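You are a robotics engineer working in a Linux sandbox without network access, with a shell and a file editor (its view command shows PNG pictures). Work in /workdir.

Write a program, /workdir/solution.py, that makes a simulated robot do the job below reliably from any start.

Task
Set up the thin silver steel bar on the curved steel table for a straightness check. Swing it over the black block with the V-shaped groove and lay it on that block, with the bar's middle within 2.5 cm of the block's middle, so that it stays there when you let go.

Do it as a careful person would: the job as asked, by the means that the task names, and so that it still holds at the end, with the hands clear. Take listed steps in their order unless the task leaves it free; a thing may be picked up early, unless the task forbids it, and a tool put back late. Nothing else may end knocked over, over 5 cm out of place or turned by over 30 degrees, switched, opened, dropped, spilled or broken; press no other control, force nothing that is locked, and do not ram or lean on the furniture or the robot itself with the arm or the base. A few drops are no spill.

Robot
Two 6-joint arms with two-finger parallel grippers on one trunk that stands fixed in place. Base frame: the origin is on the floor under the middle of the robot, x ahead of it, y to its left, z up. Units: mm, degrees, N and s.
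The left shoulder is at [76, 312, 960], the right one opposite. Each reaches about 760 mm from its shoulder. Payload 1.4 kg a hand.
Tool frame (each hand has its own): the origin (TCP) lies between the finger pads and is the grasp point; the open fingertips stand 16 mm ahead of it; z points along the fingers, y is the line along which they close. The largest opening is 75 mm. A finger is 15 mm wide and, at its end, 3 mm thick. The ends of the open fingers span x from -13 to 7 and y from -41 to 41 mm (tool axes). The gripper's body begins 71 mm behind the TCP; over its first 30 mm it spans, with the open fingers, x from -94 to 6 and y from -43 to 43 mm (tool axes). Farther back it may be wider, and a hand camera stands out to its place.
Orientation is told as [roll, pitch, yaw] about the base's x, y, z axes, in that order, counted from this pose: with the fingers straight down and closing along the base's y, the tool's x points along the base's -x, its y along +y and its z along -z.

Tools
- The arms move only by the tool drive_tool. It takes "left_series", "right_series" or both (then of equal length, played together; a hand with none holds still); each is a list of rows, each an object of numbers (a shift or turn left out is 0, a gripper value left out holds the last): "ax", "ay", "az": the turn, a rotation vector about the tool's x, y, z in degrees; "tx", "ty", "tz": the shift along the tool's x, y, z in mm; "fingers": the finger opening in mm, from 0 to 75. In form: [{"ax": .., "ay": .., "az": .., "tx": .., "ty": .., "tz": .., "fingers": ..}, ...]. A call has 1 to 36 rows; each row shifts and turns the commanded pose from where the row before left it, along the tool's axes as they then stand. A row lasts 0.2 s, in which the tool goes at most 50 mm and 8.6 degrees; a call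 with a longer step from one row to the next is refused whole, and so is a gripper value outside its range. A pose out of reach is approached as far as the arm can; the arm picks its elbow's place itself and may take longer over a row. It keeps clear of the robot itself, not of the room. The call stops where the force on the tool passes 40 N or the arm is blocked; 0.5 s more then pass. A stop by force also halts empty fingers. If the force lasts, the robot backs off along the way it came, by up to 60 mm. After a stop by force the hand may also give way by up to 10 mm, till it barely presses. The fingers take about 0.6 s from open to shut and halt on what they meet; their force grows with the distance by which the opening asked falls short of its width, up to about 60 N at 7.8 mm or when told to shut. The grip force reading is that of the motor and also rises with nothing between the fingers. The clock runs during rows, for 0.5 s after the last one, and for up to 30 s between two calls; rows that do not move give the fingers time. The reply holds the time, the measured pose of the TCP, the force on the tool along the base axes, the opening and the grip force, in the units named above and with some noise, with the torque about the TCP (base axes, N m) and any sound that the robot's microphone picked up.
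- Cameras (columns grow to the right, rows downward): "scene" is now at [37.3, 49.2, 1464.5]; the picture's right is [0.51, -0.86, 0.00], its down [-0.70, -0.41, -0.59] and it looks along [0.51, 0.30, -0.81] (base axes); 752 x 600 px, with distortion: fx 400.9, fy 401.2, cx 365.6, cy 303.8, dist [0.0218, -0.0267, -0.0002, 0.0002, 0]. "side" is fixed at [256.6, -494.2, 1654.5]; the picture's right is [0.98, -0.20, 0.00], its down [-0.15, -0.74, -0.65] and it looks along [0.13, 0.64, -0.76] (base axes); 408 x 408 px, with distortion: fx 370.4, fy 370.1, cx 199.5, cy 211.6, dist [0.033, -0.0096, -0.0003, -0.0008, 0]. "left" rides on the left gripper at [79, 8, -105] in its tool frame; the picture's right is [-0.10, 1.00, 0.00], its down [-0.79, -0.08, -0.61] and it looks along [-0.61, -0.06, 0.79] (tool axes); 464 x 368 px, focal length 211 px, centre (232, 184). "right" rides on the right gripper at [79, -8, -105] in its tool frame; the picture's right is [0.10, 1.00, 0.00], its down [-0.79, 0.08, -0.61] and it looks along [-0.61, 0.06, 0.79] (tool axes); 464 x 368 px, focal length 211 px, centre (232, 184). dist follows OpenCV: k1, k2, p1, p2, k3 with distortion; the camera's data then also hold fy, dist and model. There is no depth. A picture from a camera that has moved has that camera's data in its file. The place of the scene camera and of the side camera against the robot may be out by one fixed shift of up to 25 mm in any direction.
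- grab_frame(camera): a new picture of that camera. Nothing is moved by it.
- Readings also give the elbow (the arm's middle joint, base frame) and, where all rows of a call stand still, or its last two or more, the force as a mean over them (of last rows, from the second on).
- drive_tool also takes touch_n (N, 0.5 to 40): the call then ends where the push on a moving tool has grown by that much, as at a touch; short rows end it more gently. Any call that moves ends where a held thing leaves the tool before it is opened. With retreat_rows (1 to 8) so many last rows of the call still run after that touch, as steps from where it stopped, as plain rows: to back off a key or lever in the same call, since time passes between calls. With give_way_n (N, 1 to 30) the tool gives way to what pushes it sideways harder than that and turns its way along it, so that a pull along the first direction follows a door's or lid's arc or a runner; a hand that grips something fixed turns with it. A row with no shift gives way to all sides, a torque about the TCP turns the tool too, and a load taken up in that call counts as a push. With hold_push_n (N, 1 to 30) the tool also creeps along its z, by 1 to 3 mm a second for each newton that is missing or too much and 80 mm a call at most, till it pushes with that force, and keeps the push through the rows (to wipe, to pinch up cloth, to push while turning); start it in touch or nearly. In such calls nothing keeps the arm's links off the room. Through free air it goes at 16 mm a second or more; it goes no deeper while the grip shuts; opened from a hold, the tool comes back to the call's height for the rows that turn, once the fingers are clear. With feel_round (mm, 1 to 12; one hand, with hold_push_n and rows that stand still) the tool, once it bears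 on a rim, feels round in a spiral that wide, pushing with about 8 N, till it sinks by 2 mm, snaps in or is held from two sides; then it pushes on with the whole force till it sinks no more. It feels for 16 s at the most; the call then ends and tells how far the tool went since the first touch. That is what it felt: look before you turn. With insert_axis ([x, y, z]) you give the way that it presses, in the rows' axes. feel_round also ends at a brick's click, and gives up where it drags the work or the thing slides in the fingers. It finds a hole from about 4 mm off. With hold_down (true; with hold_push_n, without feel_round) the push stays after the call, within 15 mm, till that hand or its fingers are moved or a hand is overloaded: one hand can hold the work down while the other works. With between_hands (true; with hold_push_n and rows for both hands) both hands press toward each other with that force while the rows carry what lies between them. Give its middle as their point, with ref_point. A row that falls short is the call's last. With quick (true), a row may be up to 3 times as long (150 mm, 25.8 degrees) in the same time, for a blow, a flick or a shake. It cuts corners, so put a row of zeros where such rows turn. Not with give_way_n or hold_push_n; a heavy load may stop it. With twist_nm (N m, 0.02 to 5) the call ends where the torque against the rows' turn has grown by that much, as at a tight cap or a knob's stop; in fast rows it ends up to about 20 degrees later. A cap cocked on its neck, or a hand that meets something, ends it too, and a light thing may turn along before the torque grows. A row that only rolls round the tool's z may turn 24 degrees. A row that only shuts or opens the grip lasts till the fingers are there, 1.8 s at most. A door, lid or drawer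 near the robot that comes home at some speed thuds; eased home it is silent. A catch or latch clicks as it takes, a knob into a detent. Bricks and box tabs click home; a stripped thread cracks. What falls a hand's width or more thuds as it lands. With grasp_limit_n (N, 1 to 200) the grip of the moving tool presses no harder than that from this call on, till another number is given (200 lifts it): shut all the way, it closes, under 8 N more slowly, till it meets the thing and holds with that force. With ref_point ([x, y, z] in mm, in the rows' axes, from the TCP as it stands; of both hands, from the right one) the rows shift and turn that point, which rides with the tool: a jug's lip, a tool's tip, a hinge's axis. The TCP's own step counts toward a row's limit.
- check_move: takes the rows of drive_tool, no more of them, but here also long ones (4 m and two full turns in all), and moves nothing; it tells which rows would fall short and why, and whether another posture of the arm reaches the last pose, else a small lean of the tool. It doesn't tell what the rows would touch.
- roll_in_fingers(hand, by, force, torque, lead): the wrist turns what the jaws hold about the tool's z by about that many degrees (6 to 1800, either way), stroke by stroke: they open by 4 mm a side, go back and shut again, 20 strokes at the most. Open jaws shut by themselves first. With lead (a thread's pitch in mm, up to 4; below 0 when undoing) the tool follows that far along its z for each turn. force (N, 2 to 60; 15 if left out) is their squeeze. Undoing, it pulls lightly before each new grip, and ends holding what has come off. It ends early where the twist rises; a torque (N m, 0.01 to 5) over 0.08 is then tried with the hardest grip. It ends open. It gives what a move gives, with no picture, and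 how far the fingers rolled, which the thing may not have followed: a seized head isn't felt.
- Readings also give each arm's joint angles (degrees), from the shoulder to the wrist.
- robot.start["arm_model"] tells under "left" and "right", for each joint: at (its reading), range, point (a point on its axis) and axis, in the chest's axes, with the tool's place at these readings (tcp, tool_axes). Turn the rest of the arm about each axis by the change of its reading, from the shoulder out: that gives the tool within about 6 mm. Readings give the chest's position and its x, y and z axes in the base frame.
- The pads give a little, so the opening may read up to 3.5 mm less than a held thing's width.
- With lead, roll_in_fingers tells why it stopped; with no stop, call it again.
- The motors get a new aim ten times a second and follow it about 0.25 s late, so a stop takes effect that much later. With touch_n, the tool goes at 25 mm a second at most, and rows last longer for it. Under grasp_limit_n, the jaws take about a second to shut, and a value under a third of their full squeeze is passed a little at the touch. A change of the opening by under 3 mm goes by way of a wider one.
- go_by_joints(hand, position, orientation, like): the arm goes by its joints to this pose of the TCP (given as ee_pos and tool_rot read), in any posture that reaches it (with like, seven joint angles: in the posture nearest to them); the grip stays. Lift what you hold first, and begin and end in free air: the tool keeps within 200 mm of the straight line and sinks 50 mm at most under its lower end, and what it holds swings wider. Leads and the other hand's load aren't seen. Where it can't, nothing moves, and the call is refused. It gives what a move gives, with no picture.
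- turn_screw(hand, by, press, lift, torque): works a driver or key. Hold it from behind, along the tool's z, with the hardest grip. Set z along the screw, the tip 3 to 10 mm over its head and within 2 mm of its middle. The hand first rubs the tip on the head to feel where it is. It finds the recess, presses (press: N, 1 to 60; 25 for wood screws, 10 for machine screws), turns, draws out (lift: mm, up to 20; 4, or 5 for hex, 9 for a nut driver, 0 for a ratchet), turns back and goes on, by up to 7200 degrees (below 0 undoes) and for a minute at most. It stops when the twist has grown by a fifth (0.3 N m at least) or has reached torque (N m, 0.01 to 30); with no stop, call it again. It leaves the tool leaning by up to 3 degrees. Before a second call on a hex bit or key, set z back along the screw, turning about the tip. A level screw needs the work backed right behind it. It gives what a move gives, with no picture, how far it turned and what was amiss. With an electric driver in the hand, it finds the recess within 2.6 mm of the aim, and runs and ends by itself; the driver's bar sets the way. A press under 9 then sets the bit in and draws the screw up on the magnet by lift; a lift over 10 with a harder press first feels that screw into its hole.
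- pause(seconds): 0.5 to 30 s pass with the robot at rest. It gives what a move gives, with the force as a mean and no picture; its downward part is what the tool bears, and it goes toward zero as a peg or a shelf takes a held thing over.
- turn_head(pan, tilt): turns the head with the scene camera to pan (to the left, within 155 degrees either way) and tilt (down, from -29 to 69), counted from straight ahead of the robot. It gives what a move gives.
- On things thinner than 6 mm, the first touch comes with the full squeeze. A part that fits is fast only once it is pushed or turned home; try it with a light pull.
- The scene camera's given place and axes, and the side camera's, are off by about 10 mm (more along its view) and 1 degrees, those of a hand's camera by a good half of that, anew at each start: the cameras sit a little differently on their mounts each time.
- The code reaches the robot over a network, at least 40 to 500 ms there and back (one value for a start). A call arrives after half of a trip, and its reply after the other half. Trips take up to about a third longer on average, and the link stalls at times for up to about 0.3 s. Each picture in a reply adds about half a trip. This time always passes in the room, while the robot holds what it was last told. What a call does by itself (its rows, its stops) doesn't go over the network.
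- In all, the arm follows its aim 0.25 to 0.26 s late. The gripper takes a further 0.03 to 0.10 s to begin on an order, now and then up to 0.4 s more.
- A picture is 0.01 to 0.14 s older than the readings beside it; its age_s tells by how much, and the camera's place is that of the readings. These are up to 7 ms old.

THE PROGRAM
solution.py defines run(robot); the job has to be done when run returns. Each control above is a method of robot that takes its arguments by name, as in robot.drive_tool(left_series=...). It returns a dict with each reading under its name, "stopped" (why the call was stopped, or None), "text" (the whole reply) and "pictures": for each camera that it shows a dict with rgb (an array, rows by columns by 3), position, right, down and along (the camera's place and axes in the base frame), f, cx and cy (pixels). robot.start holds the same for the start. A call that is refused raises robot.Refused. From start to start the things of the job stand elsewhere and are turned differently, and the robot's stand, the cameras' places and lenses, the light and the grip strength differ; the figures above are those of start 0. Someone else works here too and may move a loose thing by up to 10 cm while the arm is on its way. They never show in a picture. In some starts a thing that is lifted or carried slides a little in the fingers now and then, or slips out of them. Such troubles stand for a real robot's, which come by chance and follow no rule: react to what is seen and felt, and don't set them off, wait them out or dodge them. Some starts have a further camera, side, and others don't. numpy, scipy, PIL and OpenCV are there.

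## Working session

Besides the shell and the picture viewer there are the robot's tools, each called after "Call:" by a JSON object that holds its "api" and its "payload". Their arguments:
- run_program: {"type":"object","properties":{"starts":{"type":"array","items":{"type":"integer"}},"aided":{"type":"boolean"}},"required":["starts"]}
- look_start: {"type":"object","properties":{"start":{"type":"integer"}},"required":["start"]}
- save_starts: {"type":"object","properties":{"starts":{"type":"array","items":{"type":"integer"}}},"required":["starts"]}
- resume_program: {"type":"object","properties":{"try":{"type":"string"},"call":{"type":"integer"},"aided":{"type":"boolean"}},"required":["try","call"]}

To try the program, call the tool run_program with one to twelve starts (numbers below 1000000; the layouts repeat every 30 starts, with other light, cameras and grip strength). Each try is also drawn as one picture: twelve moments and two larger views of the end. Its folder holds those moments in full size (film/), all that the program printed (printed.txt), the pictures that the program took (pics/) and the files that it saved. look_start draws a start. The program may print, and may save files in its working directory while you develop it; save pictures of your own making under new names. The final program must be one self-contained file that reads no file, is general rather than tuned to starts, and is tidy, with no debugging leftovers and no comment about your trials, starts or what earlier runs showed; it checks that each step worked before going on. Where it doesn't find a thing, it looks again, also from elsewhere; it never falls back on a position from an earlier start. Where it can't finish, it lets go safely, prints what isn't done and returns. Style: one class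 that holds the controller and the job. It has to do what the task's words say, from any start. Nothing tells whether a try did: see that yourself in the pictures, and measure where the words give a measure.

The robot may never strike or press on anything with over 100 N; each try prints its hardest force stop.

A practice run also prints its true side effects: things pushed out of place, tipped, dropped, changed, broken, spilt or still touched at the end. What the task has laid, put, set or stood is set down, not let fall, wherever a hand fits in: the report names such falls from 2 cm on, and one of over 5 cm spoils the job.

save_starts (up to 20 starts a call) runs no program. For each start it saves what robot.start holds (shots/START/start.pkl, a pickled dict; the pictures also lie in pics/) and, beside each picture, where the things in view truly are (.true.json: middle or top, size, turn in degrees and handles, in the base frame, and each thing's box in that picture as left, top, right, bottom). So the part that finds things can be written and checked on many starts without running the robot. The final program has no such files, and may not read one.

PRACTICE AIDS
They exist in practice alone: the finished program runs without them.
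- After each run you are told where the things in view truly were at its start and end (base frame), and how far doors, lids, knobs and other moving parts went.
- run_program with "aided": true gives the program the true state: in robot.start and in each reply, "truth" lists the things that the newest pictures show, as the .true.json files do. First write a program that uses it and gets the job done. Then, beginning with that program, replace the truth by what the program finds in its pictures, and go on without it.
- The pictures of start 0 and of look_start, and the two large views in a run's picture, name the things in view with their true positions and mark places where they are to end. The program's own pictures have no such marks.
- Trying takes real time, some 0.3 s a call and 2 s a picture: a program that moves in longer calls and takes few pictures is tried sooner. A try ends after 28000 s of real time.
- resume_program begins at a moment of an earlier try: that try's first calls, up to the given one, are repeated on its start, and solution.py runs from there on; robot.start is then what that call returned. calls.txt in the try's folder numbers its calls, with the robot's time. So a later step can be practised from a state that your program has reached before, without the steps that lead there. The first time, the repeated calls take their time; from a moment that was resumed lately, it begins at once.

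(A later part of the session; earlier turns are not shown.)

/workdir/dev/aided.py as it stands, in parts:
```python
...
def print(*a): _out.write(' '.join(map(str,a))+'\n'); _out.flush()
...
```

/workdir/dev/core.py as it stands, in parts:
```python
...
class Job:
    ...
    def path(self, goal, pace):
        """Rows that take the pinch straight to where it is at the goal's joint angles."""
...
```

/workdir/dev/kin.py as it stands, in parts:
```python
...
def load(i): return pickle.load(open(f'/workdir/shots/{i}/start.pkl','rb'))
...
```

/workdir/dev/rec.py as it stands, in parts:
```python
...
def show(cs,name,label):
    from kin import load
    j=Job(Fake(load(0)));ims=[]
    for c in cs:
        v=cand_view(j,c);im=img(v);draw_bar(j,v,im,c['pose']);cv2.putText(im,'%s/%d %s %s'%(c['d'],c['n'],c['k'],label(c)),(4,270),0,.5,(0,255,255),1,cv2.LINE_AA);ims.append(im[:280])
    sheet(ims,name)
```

```bash
cd /workdir && cat dev/mk.sh dev/f_drop.py dev/tail.py dev/rec.py dev/ed.py dev/summ.py; ls dev runs 2>/dev/null | head -100
```

```text
#!/bin/bash
cd /workdir; cat dev/core.py dev/draw.py dev/tail.py $@ > solution.py; python3 -c "import ast;ast.parse(open('solution.py').read())"

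# fault for testing: the bar is let fall near or over the block on the first carry
_seat = Dev.seat_bar
def _faulty(s):
    if getattr(s, 'dropped', False): return _seat(s)
    s.dropped = True
    g = np.random.default_rng(int(abs(s.block.point[0]) * 1000))
    way = toward(s.block.frame[:, 0], s.hand().frame[:, 2])
    p, t = s.lay_pose(way, g.uniform(-10, 50), 45)
    side = g.uniform(-50, 50); yaw = g.uniform(-45, 45)
    s.move(p + side * s.block.frame[:, 1], turn(yaw * UP) @ t)
    s.say('FAULT side %.0f yaw %.0f' % (side, yaw))
    s.drive([{'fingers': 30}]); s.bar, s.held = s.carried() if s.held else s.bar, None
    return False
Dev.seat_bar = _faulty


# ================= development only =================
import pickle, time, functools
_out = open('trace.txt', 'w')
def log(*a): _out.write(' '.join(map(str, a)) + '\n'); _out.flush()
np.set_printoptions(precision=0, suppress=True, linewidth=200)
def r(x, n=0): return ('[' + ' '.join('%.*f' % (n, v) for v in np.ravel(x)) + ']')
def yp(f): return 'yaw %.0f pitch %.0f' % (np.degrees(np.arctan2(f[1, 0], f[0, 0])), np.degrees(np.arcsin(f[2, 0])))
class Rec:
    def __init__(s, robot): s._r = robot; s.start = robot.start; s.Refused = robot.Refused; s.calls = []; s.truth = {}; s.note(robot.start)
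    def note(s, reply):
        for t in reply.get('truth') or []: s.truth[t['name']] = t
    def __getattr__(s, name):
        def call(**kw):
            reply = getattr(s._r, name)(**kw); s.calls.append((name, kw, reply)); s.note(reply); s.last = reply
            if reply.get('stopped'): log('      !! STOP', name, reply['stopped'])
            for l in reply['text'].split('\n'):
                if 'out of reach' in l or l.startswith('sound'): log('      !!', l[:200])
            return reply
        return call
class Dev(Job):
    depth = 0; tiles = None
    def say(s, *a): log('  ' * s.depth + ' '.join(map(str, a)))
    def view(s, camera='left'):
        v = Job.view(s, camera); v.rgb = s.robot.last['pictures'][camera]['rgb'].copy(); v.camera = camera
        p = s.robot.last['pictures'][camera]
        if 'dist' in p: v.rgb = cv2.undistort(v.rgb, np.array([[v.focal, 0, v.centre[0]], [0, v.focal, v.centre[1]], [0, 0, 1]]), np.array(p['dist']))
        s.tiles = (s.tiles or []) + [v]; v.n = len(s.tiles) - 1; v.fits = []
        b, k = s.robot.truth.get('extension bar'), s.robot.truth.get('vee block')
        s.say('VIEW', v.n, camera, 'call', len(s.robot.calls), 't', s.robot.last.get('t'), *(['| T bar', r(b['centre']), round((b['yaw'] + 360) % 360 - 180), round(b['tilt'])] if b else []), *(['block', r(k['centre']), round(k['yaw'] + 90)] if k else []))
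        return v
    def fit(s, view, score, guess, spread, first_blur, **kw):
        t = time.time(); p = Job.fit(s, view, score, guess, spread, first_blur, **kw)
        name = getattr(score, 'func', score).__name__[:-6]
        s.say('  fit', name, spread, '%.2f' % p.score, r(p.point), yp(p.frame), 'moved', r((p.point - guess.point) @ guess.frame), '%.1fs' % (time.time() - t))
        if hasattr(view, 'fits'): view.fits.append((name, p))
        return p
    def move(s, point, tool, slack=LOOSE, **kw):
        n = len(s.robot.calls); ok = Job.move(s, point, tool, slack, **kw); h = s.hand()
        s.say('move', r(point), 'err', r(h.point - point), r(turn_vector(h.frame @ tool.T)), 'q', r(s.angles()), 'calls', len(s.robot.calls) - n, ok)
        return ok
    def sheet(s):
        ims = []
        for v in s.tiles or []:
            im = np.ascontiguousarray(np.uint8(255 * (v.rgb[..., ::-1] / 255.) ** 0.7))
            for name, p in v.fits:
                good = p.score > 0.42
                if name == 'bar': draw_bar(s, v, im, p, col=(0, 255, 0) if good else (0, 0, 255))
                if name == 'block': draw_block(s, v, im, p, col=(255, 200, 0) if good else (0, 0, 255))
            im = cv2.resize(im, (464, 368), interpolation=cv2.INTER_AREA)
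            cv2.putText(im, '%d ' % v.n + ' '.join('%s%.2f' % (n[:2], p.score) for n, p in v.fits), (4, 16), 0, .5, (0, 255, 255), 1, cv2.LINE_AA); ims.append(im)
        for k in range(0, len(ims), 16):
            part = ims[k:k + 16]; part += [ims[0] * 0] * (-len(part) % 4)
            cv2.imwrite('sheet%d.png' % (k // 16), np.vstack([np.hstack(part[i:i + 4]) for i in range(0, len(part), 4)]))
def _wrap(name, extra=None):
    f = getattr(Job, name)
    def g(s, *a, **k):
        s.say('>', name, *[x if np.isscalar(x) else '' for x in a]); s.depth += 1
        try: res = f(s, *a, **k)
        finally: s.depth -= 1
        s.say('<', name, res, extra(s) if extra else ''); return res
    setattr(Dev, name, g)
def _held(s): return '' if s.held is None else 'held %s pitch %.0f gap %.1f' % (r(s.held.point), np.degrees(np.arcsin(s.held.frame[2, 0])), s.gap())
for _n in ('find_bar', 'plan_grasp', 'lay', 'put_back', 'bar_is_laid', 'work'): _wrap(_n)
_wrap('find_block', lambda s: 'shift %s tilt %s' % (r(s.camera_shift), r(s.arm_tilt, 1)))
_wrap('pick', _held); _wrap('press', lambda s: r(s.hand().point) + r(s.reading['left_wrist_force']))
_wrap('follow_block', lambda s: _held(s) + (' err ' + r(s.lay_error(-s.hand().frame[:, 0])) if s.held is not None else '')); _wrap('seat_bar')
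def run(robot):
    rec = Rec(robot); j = Dev(rec)
    try: j.run()
    finally:
        j.sheet(); pickle.dump((rec.start, rec.calls), open('calls.pkl', 'wb'))
import sys,time,glob,pickle; sys.path.insert(0,'/workdir/dev')
import numpy as np,cv2
import core
from core import *
exec(open('/workdir/dev/draw.py').read())
np.set_printoptions(precision=0,suppress=True,linewidth=200)
class Fake:
    def __init__(s,start): s.start=start
    def grab_frame(s,camera): return {'pictures':{camera:s.pic}}
def views(d,limit=30,cams=('left',)):
    """yields job, view, truth bar, truth block, index"""
    start,calls=pickle.load(open(d+'/calls.pkl','rb')); j=Job(Fake(start)); T={t['name']:t for t in start.get('truth',[])}; n=-1
    for name,kw,rep in calls:
        for t in rep.get('truth') or []: T[t['name']]=t
        if name!='grab_frame': j.reading=rep; continue
        n+=1
        if n>=limit: break
        cam=kw['camera']
        if cam not in cams: continue
        j.robot.pic=rep['pictures'][cam]; v=j.view(cam); v.rgb=j.robot.pic['rgb']; v.camera=cam
        b,k=T.get('extension bar'),T.get('vee block')
        yield j,v,b and Pose(np.array(b['centre'],float),turn([0,0,b['yaw']+180])),k and Pose(np.array(k['centre'])+11*UP,turn([0,0,k['yaw']+90])),n
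def px(j,v,p): return j.pixels(v,(p-v.point)@v.frame)
def img(v): return np.ascontiguousarray(np.uint8(255*(v.rgb[...,::-1]/255.)**0.7))
def sheet(ims,name,cols=4):
    ims=ims+[ims[0]*0]*(-len(ims)%cols); cv2.imwrite(name,np.vstack([np.hstack(ims[i:i+cols]) for i in range(0,len(ims),cols)]))
def cand_view(j,c):
    j.robot.pic=c['pic'];j.camera_shift=np.ones(3);j.reading=j.robot.start;v=j.view('left');v.point,v.frame=c['vp'];v.rgb=c['pic']['rgb'];return v
def show(cs,name,label):
    from kin import load
    j=Job(Fake(load(0)));ims=[]
    for c in cs:
        v=cand_view(j,c);im=img(v);draw_bar(j,v,im,c['pose']);cv2.putText(im,'%s/%d %s %s'%(c['d'],c['n'],c['k'],label(c)),(4,270),0,.5,(0,255,255),1,cv2.LINE_AA);ims.append(im[:280])
    sheet(ims,name)
class Ed:
    def __init__(s,p='/workdir/dev/core.py'): s.p=p; s.s=open(p).read()
    def rep(s,a,b):
        assert s.s.count(a)>=1,a
        s.s=s.s.replace(a,b)
    def between(s,a,b,new):
        i=s.s.index(a);k=s.s.index(b,i);s.s=s.s[:i]+new+s.s[k:]
    def save(s): open(s.p,'w').write(s.s)
import sys,glob,re
for d in sorted(glob.glob('/workdir/runs/'+sys.argv[1]+'_*'),key=lambda x:int(x.split('start')[1])):
    L=open(d+'/trace.txt').read().split('\n')
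    ev=[]
    for l in L:
        s=l.strip()
        if 'STOP' in s: ev.append('SLIP' if 'left the tool' in s else 'STOP')
        elif 'out of reach' in s: ev.append('reach')
        elif s.startswith('< plan_grasp'): ev.append('plan'+','.join(re.findall(r'[-\d.]+',re.sub(r'array\(.*?\)|np.float64','',s))[-3:][k][:4] for k in range(3)) if 'None' not in s else 'NOPLAN')
        elif re.match(r'< (pick|seat_bar|lay|bar_is_laid|find_bar|find_block|follow_block|press) False',s): ev.append('-'+s.split()[1])
    errs=re.findall(r'follow_block True held (\[.*?\]) pitch (\S+).*err (\[.*\])','\n'.join(L))[-2:]
    T=re.findall(r'T bar \[(.*?)\] (\S+) \S+ block \[(.*?)\]','\n'.join(L))
    off=''
    if T:
        import numpy as np
        b,y,k=T[-1];b=np.array(b.split(),float);k=np.array(k.split(),float);y=np.radians(float(y));off='off %+.0f z%.0f'%((b-k)[:2]@[np.cos(y),np.sin(y)],b[2])
    sh=re.findall(r'shift (\[.*?\]) tilt (\[.*?\])','\n'.join(L))
    print(d.split('/')[-1],off,' '.join(ev),'|',*(sh[:1]),*[e[2] for e in errs],errs[-1][:2] if errs else '')
dev:
aided.py
barv.py
blockerr.py
cands.pkl
cands2.pkl
core.py
draw.py
ed.py
f_drop.py
fing.py
fing2.py
kin.py
m0.png
m1.png
m2.png
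mk.sh
mont.py
off.py
overlay.py
plantest.py
pnp.py
rec.py
scenes.py
sheet.py
summ.py
t1.py
t2.py
t3.py
t4.py
t5.py
t6.py
t7.py
t8.py
t9.py
t_hand.py
t_held.py
t_scene.py
tags.py
tail.py
v.png
v0.png
vis.py
zoom.py

runs:
002_start0
003_start0
003_start11
004_start1
004_start11
004_start18
004_start3
004_start7
004_start9
005_start10
005_start12
005_start13
005_start14
005_start15
005_start16
005_start17
005_start2
005_start4
005_start5
005_start6
005_start8
006_start30
006_start31
007_start32
007_start33
007_start34
007_start35
007_start36
007_start37
007_start38
007_start39
007_start40
007_start41
007_start42
007_start43
008_start37
008_start39
008_start43
008_start44
008_start45
008_start46
008_start47
008_start48
008_start49
008_start60
008_start61
008_start62
009_start63
009_start64
009_start65
009_start66
009_start67
009_start68
009_start69
```

```bash
cd /workdir && cat dev/t9.py dev/draw.py; python3 dev/summ.py 009
```

```text
import sys;sys.path.insert(0,'/workdir/dev')
from rec import *
from kin import load
C=pickle.load(open('/workdir/dev/cands2.pkl','rb'));j=Job(Fake(load(0)))
def feats(v,p):
    pt=(p.point-v.point)@v.frame;a=p.frame[:,0]@v.frame;st=np.linspace(-72,72,24);rad=np.interp(st,[42,51],[5.4,9])[:,None]
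    side=unit(np.cross(pt,a));fac=np.cross(side,a);ax=pt+st[:,None]*a;acr=unit(side[:2])
    S=lambda s,o:j.pixels(v,ax+rad*(s*side+o*fac))[None]
    sh=lambda q:j.sample(v.shade[1],q)[0]
    def se(q):
        s,c=j.edge(v,q,acr,1);return (c**4*soft(s,.08))[0],np.sign(c[0])
    (l,sl),(r,sr)=se(S(1,0)),se(S(-1,0))
    core=np.max([sh(S(s,.9)) for s in(-.35,0,.35)],0);fl=sh(S(.8,.5)),sh(S(-.8,.5))
    out=sh(S(2,0)+2*acr),sh(S(-2,0)-2*acr)
    ends=j.pixels(v,pt+np.outer([-75,75],a))
    return dict(score=p.score,len=np.linalg.norm(ends[0]-ends[1]),dist=np.linalg.norm(pt),sine=np.linalg.norm(np.cross(unit(pt),a)),omin=np.minimum(l,r).mean(),
      streak=soft(core-.7*np.maximum(*fl)-.3*np.minimum(*fl),.2).mean(),ridge=soft(core-np.maximum(*fl),.2).mean(),ridge25=np.percentile(soft(core-np.maximum(*fl),.2),25),
      asym=soft((out[0]-out[1])**2,.25).mean(),over=soft(core-np.maximum(*out),.2).mean(),bright=np.median(np.exp(core)-12)/255,inside=float((ends.min()>0)&(ends[:,0].max()<464)))
for c in C: c['f']=feats(cand_view(j,c),c['pose'])
pickle.dump(C,open('/workdir/dev/cands2.pkl','wb'))
T=[c for c in C if c['k']=='T' and not(c['d'].endswith('68') and c['n']>9)]
G=[c for c in C if c['k']=='G' and c['f']['len']>60 and c['f']['inside']]
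print(len(T),len(G))
for k in T[0]['f']:
    print('%8s'%k,' '.join('%6.2f'%x for x in np.percentile([c['f'][k] for c in T],[0,2,10,50,90,100])),' | ',' '.join('%6.2f'%x for x in np.percentile([c['f'][k] for c in G],[0,10,50,90,98,100])))
G.sort(key=lambda c:-c['f']['score']);T.sort(key=lambda c:c['f']['ridge'])
show(G[:16]+T[:8],'/workdir/dev/v.png',lambda c:'%.2f r%.2f a%.2f'%(c['f']['score'],c['f']['ridge'],c['f']['asym']))
def draw_bar(j,v,im,bar,k=1,o=(0,0),col=(0,255,0)):
    p=(bar.point-v.point)@v.frame;d=bar.frame[:,0]@v.frame;n=unit(np.cross(p,d));m=np.cross(n,d)
    px=lambda q:np.int32(np.round(((j.pixels(v,np.array(q))-o+.5)*k-.5)*8))
    prof=[(-75,5.4),(42,5.4),(51,9),(75,9)]
    for s in(-1,1): cv2.polylines(im,[px([p+a*d+s*r*n for a,r in prof])],False,col,1,cv2.LINE_AA,3)
    for a,r in((-75,5.4),(-62,5.4),(75,9)): cv2.polylines(im,[px([p+a*d+r*(np.cos(t)*n+np.sin(t)*m) for t in np.linspace(0,np.pi,9)])],False,col,1,cv2.LINE_AA,3)
def draw_block(j,v,im,b,k=1,o=(0,0),col=(255,200,0)):
    prof=[(-45,-35),(-45,13),(-35,13),(-3,-5),(3,-5),(35,13),(45,13),(45,-35)]
    px=lambda q:np.int32(np.round(((j.pixels(v,(b.point+np.array(q)@b.frame.T-v.point)@v.frame)-o+.5)*k-.5)*8))
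    for x in(-30,30): cv2.polylines(im,[px([(x,y,z) for y,z in prof])],True,col,1,cv2.LINE_AA,3)
    for y in(-45,45): cv2.polylines(im,[px([(-30,y,13),(30,y,13)])],False,col,1,cv2.LINE_AA,3)
009_start63 off -2 z981 plan34,-6.9,42 -lay plan34,-6.9,42 | ('[-4 -4 8]', '[0.4 0.0 0.0]') [-3 -0 31] [1 1 8] ('[-6 -0 7]', '31')
009_start64 off +4 z982 plan30,-0.4,42 -pick plan30,-0.4,42 -lay plan30,-0.4,42 -pick plan30,-0.4,42 -bar_is_laid plan38,-0.4,42 | ('[3 -2 -4]', '[-2.6 2.8 0.0]') [-8 -2 39] [-5 -3 9] ('[6 0 -3]', '40')
009_start65 off -12 z981 plan38,-17.,42 -pick plan38,-17.,42 -lay plan38,-17.,42 | ('[-3 -4 -4]', '[1.6 0.0 0.0]') [-2 -2 26] [1 -0 14] ('[-19 -0 11]', '40')
009_start66 off -6 z983 plan25,-3.9,42 -pick plan25,-3.9,42 -lay plan25,-3.9,42 | ('[-1 5 5]', '[-3.4 0.0 0.0]') [-3 -0 29] [-3 1 11] ('[-5 -0 1]', '24')
009_start67 off -10 z982 plan25,-6.3,42 -lay plan18,-30.,42 | ('[-3 0 -2]', '[-0.4 0.8 0.0]') [-6 3 22] [-8 2 4] ('[-26 0 10]', '19')
009_start68 off -42 z951 plan25,-2.7,42 -pick plan25,-2.7,42 -lay plan34,-14.,42 -pick plan34,-2.7,42 -pick plan38,-26.,42 -pick plan38,9.20,42 -pick plan34,-2.7,42 -pick plan38,-14.,42 -pick plan25,-14.,42 -pick plan38,-26.,42 -pick | ('[0 -2 10]', '[4.2 0.7 0.0]') 
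009_start69 off -2 z982 plan25,-4.7,42 -lay plan25,-4.7,42 | ('[-2 -0 11]', '[1.7 -0.9 0.0]') [-3 -2 35] [-3 -5 13] ('[-5 -0 3]', '20')
009_start70 off -5 z981 plan25,-2.7,42 -lay plan25,-2.7,42 | ('[0 -2 -1]', '[0.5 1.8 0.0]') [-4 3 31] [-4 2 6] ('[-11 -0 11]', '21')
009_start71 off +4 z980 plan25,-11.,42 -lay plan25,-35.,42 STOP -pick plan25,-11.,42 STOP | ('[-9 -0 13]', '[0.7 -3.0 0.0]') [1 -2 19] [7 -0 1] ('[29 -0 -19]', '45')
009_start72 off -1 z981 plan25,0,42 -lay plan25,0,42 SLIP -pick plan25,0,42 | ('[6 -5 5]', '[-1.9 -1.6 0.0]') [-0 -3 33] [1 -0 13] ('[1 -0 -3]', '28')
```

```bash
cd /workdir && ls runs/009_start68 && sed -n 1,140p runs/009_start68/trace.txt | cut -c1-170
```

```text
calls.pkl
calls.txt
film
film.png
pics
printed.txt
sheet0.png
sheet1.png
sheet2.png
solution.py
trace.txt
> work
  > find_block
    VIEW 0 scene call 1 t None | T bar [418 404 954] -30 0 block [529 270 969] -87
      fit block (130, 240, 15, 0, 0, 50) 0.64 [524 277 974] yaw -86 pitch 0 moved [4 77 -6] 9.6s
      fit bar (140, 240, 15, 0, 0, 400) 0.86 [405 405 956] yaw -29 pitch 0 moved [-115 205 3] 2.2s
    move [454 281 1089] err [-2 3 1] [-0 -6 0] q [2 15 62 75 90 -0] calls 1 True
      fit finger (8, 5, 8, 0, 0, 0) 0.65 [444 286 1106] yaw 177 pitch -28 moved [-0 2 -10] 0.3s
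    VIEW 1 left call 3 t None | T bar [418 404 954] -30 0 block [529 270 969] -87
      fit block (15, 15, 15, 5, 5, 6) 0.63 [536 267 978] yaw -86 pitch 4 moved [11 11 5] 1.1s
  < find_block True shift [0 -2 10] tilt [4.2 0.7 0.0]
  > find_bar
    move [338 385 1065] err [4 -0 -1] [0 -0 0] q [-19 -4 88 74 85 -0] calls 1 True
    VIEW 2 left call 5 t None | T bar [418 404 954] -30 0 block [529 270 969] -87
      fit bar (100, 100, 10, 0, 3, 400) 0.68 [418 410 955] yaw -26 pitch -1 moved [13 4 6] 2.0s
      fit block (15, 15, 15, 5, 5, 6) 0.56 [545 279 969] yaw -86 pitch -1 moved [-4 10 -8] 1.6s
  < find_bar True 
  > plan_grasp
  < plan_grasp (array([ 1., -0., -0.]), 25, np.float64(-2.7999791697632403), 42) 
  > pick  25 -2.7999791697632403 42
    move [377 429 1030] err [-3 -2 1] [-0 -0 -0] q [-29 7 84 73 66 -51] calls 1 True
    VIEW 3 left call 8 t None | T bar [418 404 954] -30 0 block [529 270 969] -87
      fit bar (14, 9, 8, 0, 3, 4) 0.84 [421 408 951] yaw -26 pitch 0 moved [4 0 -4] 1.3s
      fit bar (14, 9, 8, 0, 3, 4) 0.67 [431 400 949] yaw 153 pitch -1 moved [-16 2 -6] 1.5s
    move [396 420 993] err [1 1 4] [-0 -1 -0] q [-26 8 91 63 66 -49] calls 1 True
    VIEW 4 left call 10 t None | T bar [503 429 952] -31 130 block [529 270 969] -87
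      fit bar (14, 9, 8, 0, 3, 4) 0.16 [396 421 948] yaw -26 pitch 1 moved [-28 0 -3] 1.5s
      fit bar (14, 9, 8, 0, 3, 4) 0.23 [390 423 946] yaw 154 pitch -0 moved [34 1 -5] 1.0s
  < pick False 
  > find_bar
    move [397 421 1029] err [-0 -1 -4] [-0 0 0] q [-26 10 83 70 66 -49] calls 1 True
    move [354 388 1057] err [3 2 -2] [-0 0 0] q [-20 -1 87 72 85 -1] calls 1 True
    VIEW 5 left call 14 t None | T bar [503 429 952] -31 130 block [529 270 969] -87
      fit bar (100, 100, 10, 0, 3, 400) 0.75 [524 444 941] yaw -31 pitch 3 moved [103 36 -1] 1.0s
      fit block (15, 15, 15, 5, 5, 6) 0.59 [545 277 968] yaw -86 pitch -2 moved [2 -0 -1] 1.0s
  < find_bar True 
  > plan_grasp
  < plan_grasp (array([ 1., -1.,  0.]), 25, np.float64(-2.7999791697632403), 42) 
  > pick  25 -2.7999791697632403 42
    move [485 467 1016] err [-2 -1 3] [3 -3 1] q [-26 31 55 75 67 -52] calls 1 True
    VIEW 6 left call 17 t None | T bar [503 429 952] -31 130 block [529 270 969] -87
      fit bar (14, 9, 8, 0, 3, 4) 0.76 [516 422 939] yaw -27 pitch 4 moved [4 -23 -1] 0.6s
      fit bar (14, 9, 8, 0, 3, 4) 0.73 [509 428 947] yaw 153 pitch -4 moved [4 22 6] 0.7s
    move [491 434 981] err [-2 1 -1] [-0 0 -0] q [-22 31 64 68 67 -45] calls 1 True
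    VIEW 7 left call 19 t None | T bar [503 429 952] -31 130 block [529 270 969] -87
      fit bar (14, 9, 8, 0, 3, 4) 0.82 [523 419 938] yaw -27 pitch 6 moved [8 1 -2] 0.6s
      fit bar (14, 9, 8, 0, 3, 4) 0.72 [521 418 945] yaw 154 pitch -4 moved [-6 1 5] 0.9s
    move [510 426 962] err [-3 -2 2] [-0 0 -0] q [-20 33 64 64 67 -44] calls 1 True
    VIEW 8 left call 21 t None | T bar [503 429 952] -31 130 block [529 270 969] -87
      fit bar (14, 9, 8, 0, 3, 4) 0.78 [513 423 945] yaw -26 pitch 3 moved [-11 -1 7] 0.6s
      fit bar (14, 9, 8, 0, 3, 4) 0.71 [519 417 944] yaw 154 pitch -5 moved [2 4 6] 0.6s
    move [510 425 967] err [3 1 1] [0 -1 -0] q [-20 34 63 64 68 -42] calls 1 True
    > press 60
    < press True [515 425 956][4 2 6]
    VIEW 9 left call 26 t None | T bar [504 431 951] -29 144 block [529 270 969] -87
      fit bar (10, 1.2, 2, 0, 3.5, 0.7) 0.74 [511 425 957] yaw -26 pitch 10 moved [-1 -1 1] 0.6s
    move [515 424 1028] err [-2 0 -10] [2 -1 0] q [-19 35 50 74 70 -42] calls 1 True
  < pick True held [3 -0 -3] pitch 16 gap 9.9
  > lay
    move [569 268 1011] err [2 -0 1] [1 -17 0] q [3 41 41 76 74 -76] calls 1 True
    FAULT side 23 yaw 5
    > put_back
    < put_back None 
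  < lay False 
  > find_bar
    move [570 268 1028] err [1 0 -7] [1 -2 -1] q [3 39 43 75 74 -77] calls 1 True
    move [499 276 1056] err [0 -2 -2] [-0 -3 -0] q [2 28 52 75 85 -0] calls 1 True
    VIEW 10 left call 33 t None | T bar [584 300 951] -84 169 block [529 270 969] -87
      fit bar (100, 100, 10, 0, 3, 400) 0.48 [476 155 950] yaw -13 pitch -0 moved [-93 -118 10] 1.2s
      fit block (15, 15, 15, 5, 5, 6) 0.63 [536 275 976] yaw -85 pitch -1 moved [1 -10 8] 1.3s
      fit bar (45, 45, 12, 0, 12, 400) 0.52 [485 304 982] yaw -173 pitch 20 moved [-51 30 6] 2.3s
  < find_bar True 
  > plan_grasp
  < plan_grasp (array([ 1.,  0., -0.]), 34, np.float64(-14.79997916976324), 42) 
  > pick  34 -14.79997916976324 42
    move [432 298 1076] err [2 -0 3] [-2 -11 -0] q [-3 12 67 75 85 6] calls 1 True
    VIEW 11 left call 36 t None | T bar [584 300 951] -84 169 block [529 270 969] -87
      fit bar (14, 9, 8, 0, 3, 4) 0.60 [489 307 979] yaw -172 pitch 21 moved [-5 -2 -1] 4.1s
      fit bar (14, 9, 8, 0, 3, 4) 0.60 [486 307 978] yaw 7 pitch -21 moved [3 2 -4] 5.0s
    move [452 301 1035] err [-6 -0 3] [-2 -5 0] q [-3 19 68 74 85 7] calls 1 True
    VIEW 12 left call 38 t None | T bar [584 300 951] -84 169 block [529 270 969] -87
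      fit bar (14, 9, 8, 0, 3, 4) 0.62 [487 305 980] yaw -171 pitch 22 moved [2 1 1] 4.3s
      fit bar (14, 9, 8, 0, 3, 4) 0.65 [486 306 977] yaw 8 pitch -23 moved [-2 -0 -3] 4.3s
    move [462 303 1011] err [1 1 -1] [-7 -4 1] q [-6 26 64 75 79 5] calls 1 True
    VIEW 13 left call 40 t None | T bar [584 300 951] -84 169 block [529 270 969] -87
      fit bar (14, 9, 8, 0, 3, 4) 0.63 [487 305 982] yaw 4 pitch -26 moved [-2 -1 5] 1.1s
      fit bar (14, 9, 8, 0, 3, 4) 0.61 [489 307 981] yaw -174 pitch 22 moved [-1 0 5] 1.2s
    move [473 304 1010] err [-0 -0 1] [-8 -8 1] q [-6 28 61 76 77 2] calls 1 True
    move [473 304 986] err [-1 0 3] [-4 -4 -0] q [-4 30 62 75 82 1] calls 2 True
  < pick False 
  > find_bar
    move [471 301 1036] err [1 2 -13] [-1 -7 0] q [-5 25 62 74 80 2] calls 1 True
    move [417 304 1064] err [5 -1 2] [-1 -1 0] q [-3 10 72 74 85 0] calls 1 True
    VIEW 14 left call 49 t None | T bar [584 300 951] -84 169 block [529 270 969] -88
      fit bar (100, 100, 10, 0, 3, 400) 0.47 [633 390 966] yaw 12 pitch 6 moved [146 85 17] 4.2s
      fit block (15, 15, 15, 5, 5, 6) 0.66 [539 275 974] yaw -85 pitch -1 moved [-0 3 -2] 2.9s
      fit bar (45, 45, 12, 0, 12, 400) 0.57 [612 385 977] yaw 12 pitch 3 moved [73 110 3] 1.4s
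  < find_bar True 
  > plan_grasp
  < plan_grasp (array([1., 0., 0.]), 34, np.float64(-2.7999791697632403), 42) 
  > pick  34 -2.7999791697632403 42
    move [568 375 1052] err [-4 -1 5] [0 -1 -1] q [-10 36 42 66 88 4] calls 1 True
    VIEW 15 left call 52 t None | T bar [584 300 951] -84 169 block [529 270 969] -88
      fit bar (14, 9, 8, 0, 3, 4) 0.27 [620 390 981] yaw 16 pitch 3 moved [9 4 3] 1.7s
      fit bar (14, 9, 8, 0, 3, 4) 0.18 [612 376 982] yaw -170 pitch -3 moved [2 8 5] 1.0s
  < pick False 
  > find_bar
    move [543 374 1062] err [-1 1 -8] [1 -8 0] q [-10 36 41 72 86 1] calls 1 True
    VIEW 16 left call 55 t None | T bar [584 300 951] -84 169 block [529 270 969] -88
      fit bar (100, 100, 10, 0, 3, 400) 0.46 [512 309 948] yaw -177 pitch 0 moved [-100 -76 1] 1.2s
      fit block (15, 15, 15, 5, 5, 6) 0.43 [539 272 973] yaw -85 pitch -2 moved [3 -0 -1] 1.3s
      fit bar (45, 45, 12, 0, 12, 400) 0.55 [510 317 968] yaw -5 pitch -26 moved [-29 45 -6] 1.2s
  < find_bar True 
  > plan_grasp
  < plan_grasp (array([ 1., -0., -0.]), 38, np.float64(-26.79997916976324), 42) 
  > pick  38 -26.79997916976324 42
    move [449 322 1073] err [5 0 2] [3 -13 -0] q [-4 17 62 75 87 -8] calls 1 True
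    VIEW 17 left call 58 t None | T bar [584 300 951] -84 169 block [529 270 969] -88
      fit bar (14, 9, 8, 0, 3, 4) 0.63 [503 313 968] yaw 0 pitch -24 moved [-6 -4 -3] 1.2s
      fit bar (14, 9, 8, 0, 3, 4) 0.57 [503 312 969] yaw -179 pitch 21 moved [6 5 -1] 2.1s
    move [456 313 1031] err [-6 1 6] [1 -4 -0] q [-4 20 66 75 86 -3] calls 1 True
    VIEW 18 left call 60 t None | T bar [584 300 951] -84 169 block [529 270 969] -88
      fit bar (14, 9, 8, 0, 3, 4) 0.62 [497 310 967] yaw 3 pitch -22 moved [-5 -4 -3] 0.9s
      fit bar (14, 9, 8, 0, 3, 4) 0.61 [499 308 974] yaw -176 pitch 22 moved [6 5 4] 0.8s
    move [461 308 1005] err [-2 0 1] [0 -0 0] q [-3 24 68 72 86 1] calls 1 True
    VIEW 19 left call 62 t None | T bar [584 300 951] -84 169 block [529 270 969] -88
      fit bar (14, 9, 8, 0, 3, 4) 0.62 [490 303 972] yaw 2 pitch -22 moved [-9 -6 2] 1.0s
      fit bar (14, 9, 8, 0, 3, 4) 0.64 [503 305 967] yaw -175 pitch 19 moved [-5 5 2] 0.9s
    move [478 302 998] err [-2 -2 0] [-1 1 -0] q [-2 24 69 68 86 5] calls 1 True
    move [478 302 974] err [-1 -1 17] [-1 -2 -0] q [-2 22 74 63 86 5] calls 3 True
  < pick False 
  > find_bar
    move [478 316 1033] err [6 -3 -11] [-0 1 -0] q [-3 27 60 73 89 4] calls 3 True
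    move [433 304 1061] err [2 2 3] [0 -1 0] q [-3 14 68 75 86 -0] calls 1 True
    VIEW 20 left call 74 t None | T bar [584 300 951] -84 169 block [531 269 969] -88
      fit bar (100, 100, 10, 0, 3, 400) 0.41 [674 402 955] yaw 12 pitch 2 moved [170 97 9] 1.3s
      fit block (15, 15, 15, 5, 5, 6) 0.66 [542 276 973] yaw -85 pitch -1 moved [-3 3 -0] 1.4s
      fit bar (45, 45, 12, 0, 12, 400) 0.53 [488 308 978] yaw 4 pitch -23 moved [-55 32 4] 1.4s
  < find_bar True 
  > plan_grasp
  < plan_grasp (array([ 1.,  0., -0.]), 38, np.float64(9.20002083023676), 42) 
```

View /workdir/runs/009_start68/sheet0.png

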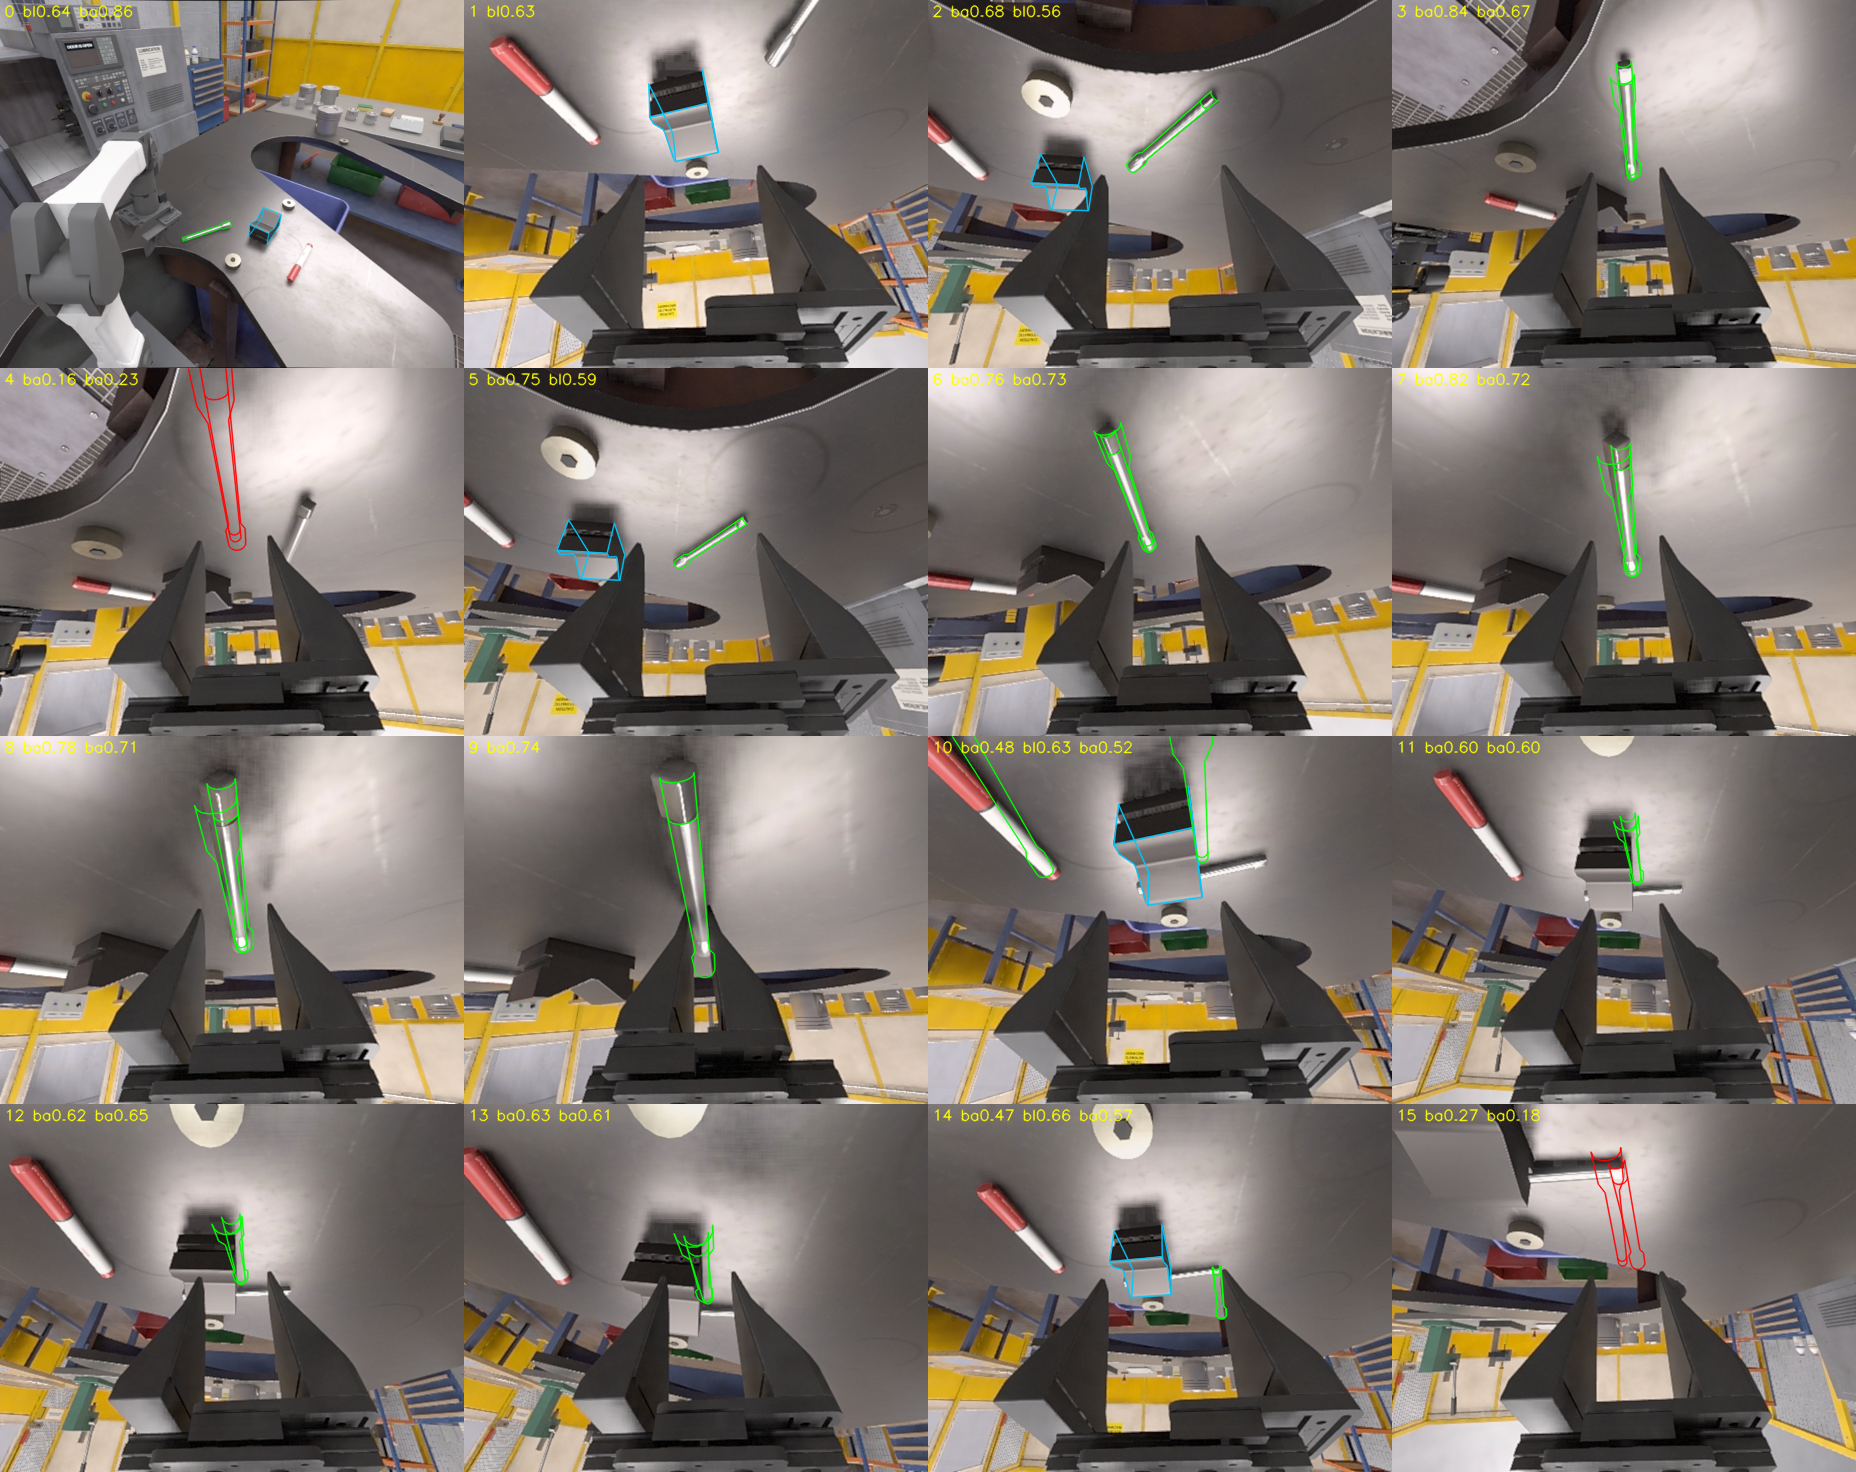

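```bash
cd /workdir/dev && cat > t10.py <<'E'
import sys;sys.path.insert(0,'/workdir/dev')
from rec import *
C=pickle.load(open('/workdir/dev/cands2.pkl','rb'))
from collections import Counter
print(Counter(c['k'] for c in C))
T=[c for c in C if c['k']=='T' and not(c['d'].endswith('68') and c['n']>9)]
G=[c for c in C if c['k']!='T']
for nm,f in dict(score=lambda f:f['score'],ra=lambda f:f['ridge']-f['asym'],sra=lambda f:f['score']+.5*(f['ridge']-f['asym']),sr=lambda f:f['score']+.5*f['ridge'],sa=lambda f:f['score']-.5*f['asym'],sro=lambda f:f['score']+.5*f['ridge']+.5*f['omin']-.3*f['asym']).items():
    t=np.array([f(c['f']) for c in T]);g=np.array([f(c['f']) for c in G if c['f']['len']>60 and c['f']['score']>.42])
    print(nm,len(t),len(g),np.round(100*np.sort(t)[:14]),np.round(100*np.sort(g)[::-1][:16]))
T.sort(key=lambda c:c['f']['score']+.5*(c['f']['ridge']-c['f']['asym']));G=[c for c in G if c['f']['len']>60];G.sort(key=lambda c:-(c['f']['score']+.5*(c['f']['ridge']-c['f']['asym'])))
show(T[:12]+G[:12],'/workdir/dev/v.png',lambda c:'%.2f r%.2f a%.2f'%(c['f']['score'],c['f']['ridge'],c['f']['asym']))
E
python3 t10.py; cat t8.py
```

```text
Counter({'F': 280, 'G': 253, 'T': 210})
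score 200 257 [43. 49. 49. 52. 56. 57. 60. 66. 67. 68. 68. 69. 70. 70.] [95. 93. 90. 84. 84. 84. 83. 80. 78. 78. 78. 76. 75. 74. 72. 72.]
ra 200 257 [-70. -61. -35. -13.  -8.  -8.   1.   3.   7.   9.   9.  11.  12.  16.] [60. 59. 55. 53. 46. 43. 36. 34. 34. 32. 28. 28. 28. 22. 19. 18.]
sra 200 257 [ 8. 19. 39. 42. 52. 53. 62. 62. 75. 84. 84. 85. 86. 87.] [125. 114. 112. 111. 103.  97.  92.  91.  86.  84.  83.  83.  80.  79.  77.  77.]
sr 200 257 [32. 45. 59. 61. 65. 71. 83. 89. 89. 91. 92. 94. 95. 96.] [133. 126. 125. 122. 121. 114. 110. 106. 104. 103. 101.  96.  95.  94.  94.  91.]
sa 200 257 [19. 23. 32. 33. 33. 34. 44. 46. 47. 49. 51. 54. 54. 58.] [88. 78. 77. 76. 74. 69. 67. 65. 64. 57. 55. 55. 54. 54. 53. 49.]
sro 200 257 [ 27.  51.  65.  71.  79.  88.  96.  98. 103. 112. 112. 112. 112. 113.] [159. 153. 145. 144. 143. 131. 124. 123. 122. 121. 121. 116. 111. 110. 106. 105.]
from rec import *
R=pickle.load(open('cands.pkl','rb'))
# cache the pictures of the candidates
from collections import defaultdict
by=defaultdict(list)
for r in R: by[r[0]].append(r)
C=[]
for d,rs in by.items():
    start,calls=pickle.load(open(d+'/calls.pkl','rb'));pics=[c[2]['pictures'][c[1]['camera']] for c in calls if c[0]=='grab_frame']
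    for r in rs: C.append(dict(d=d[-11:],n=r[1],k=r[2],raised=r[3],pose=Pose(*r[4]),vp=r[5],gap=r[6],pic=pics[r[1]]))
pickle.dump(C,open('cands2.pkl','wb'))
```

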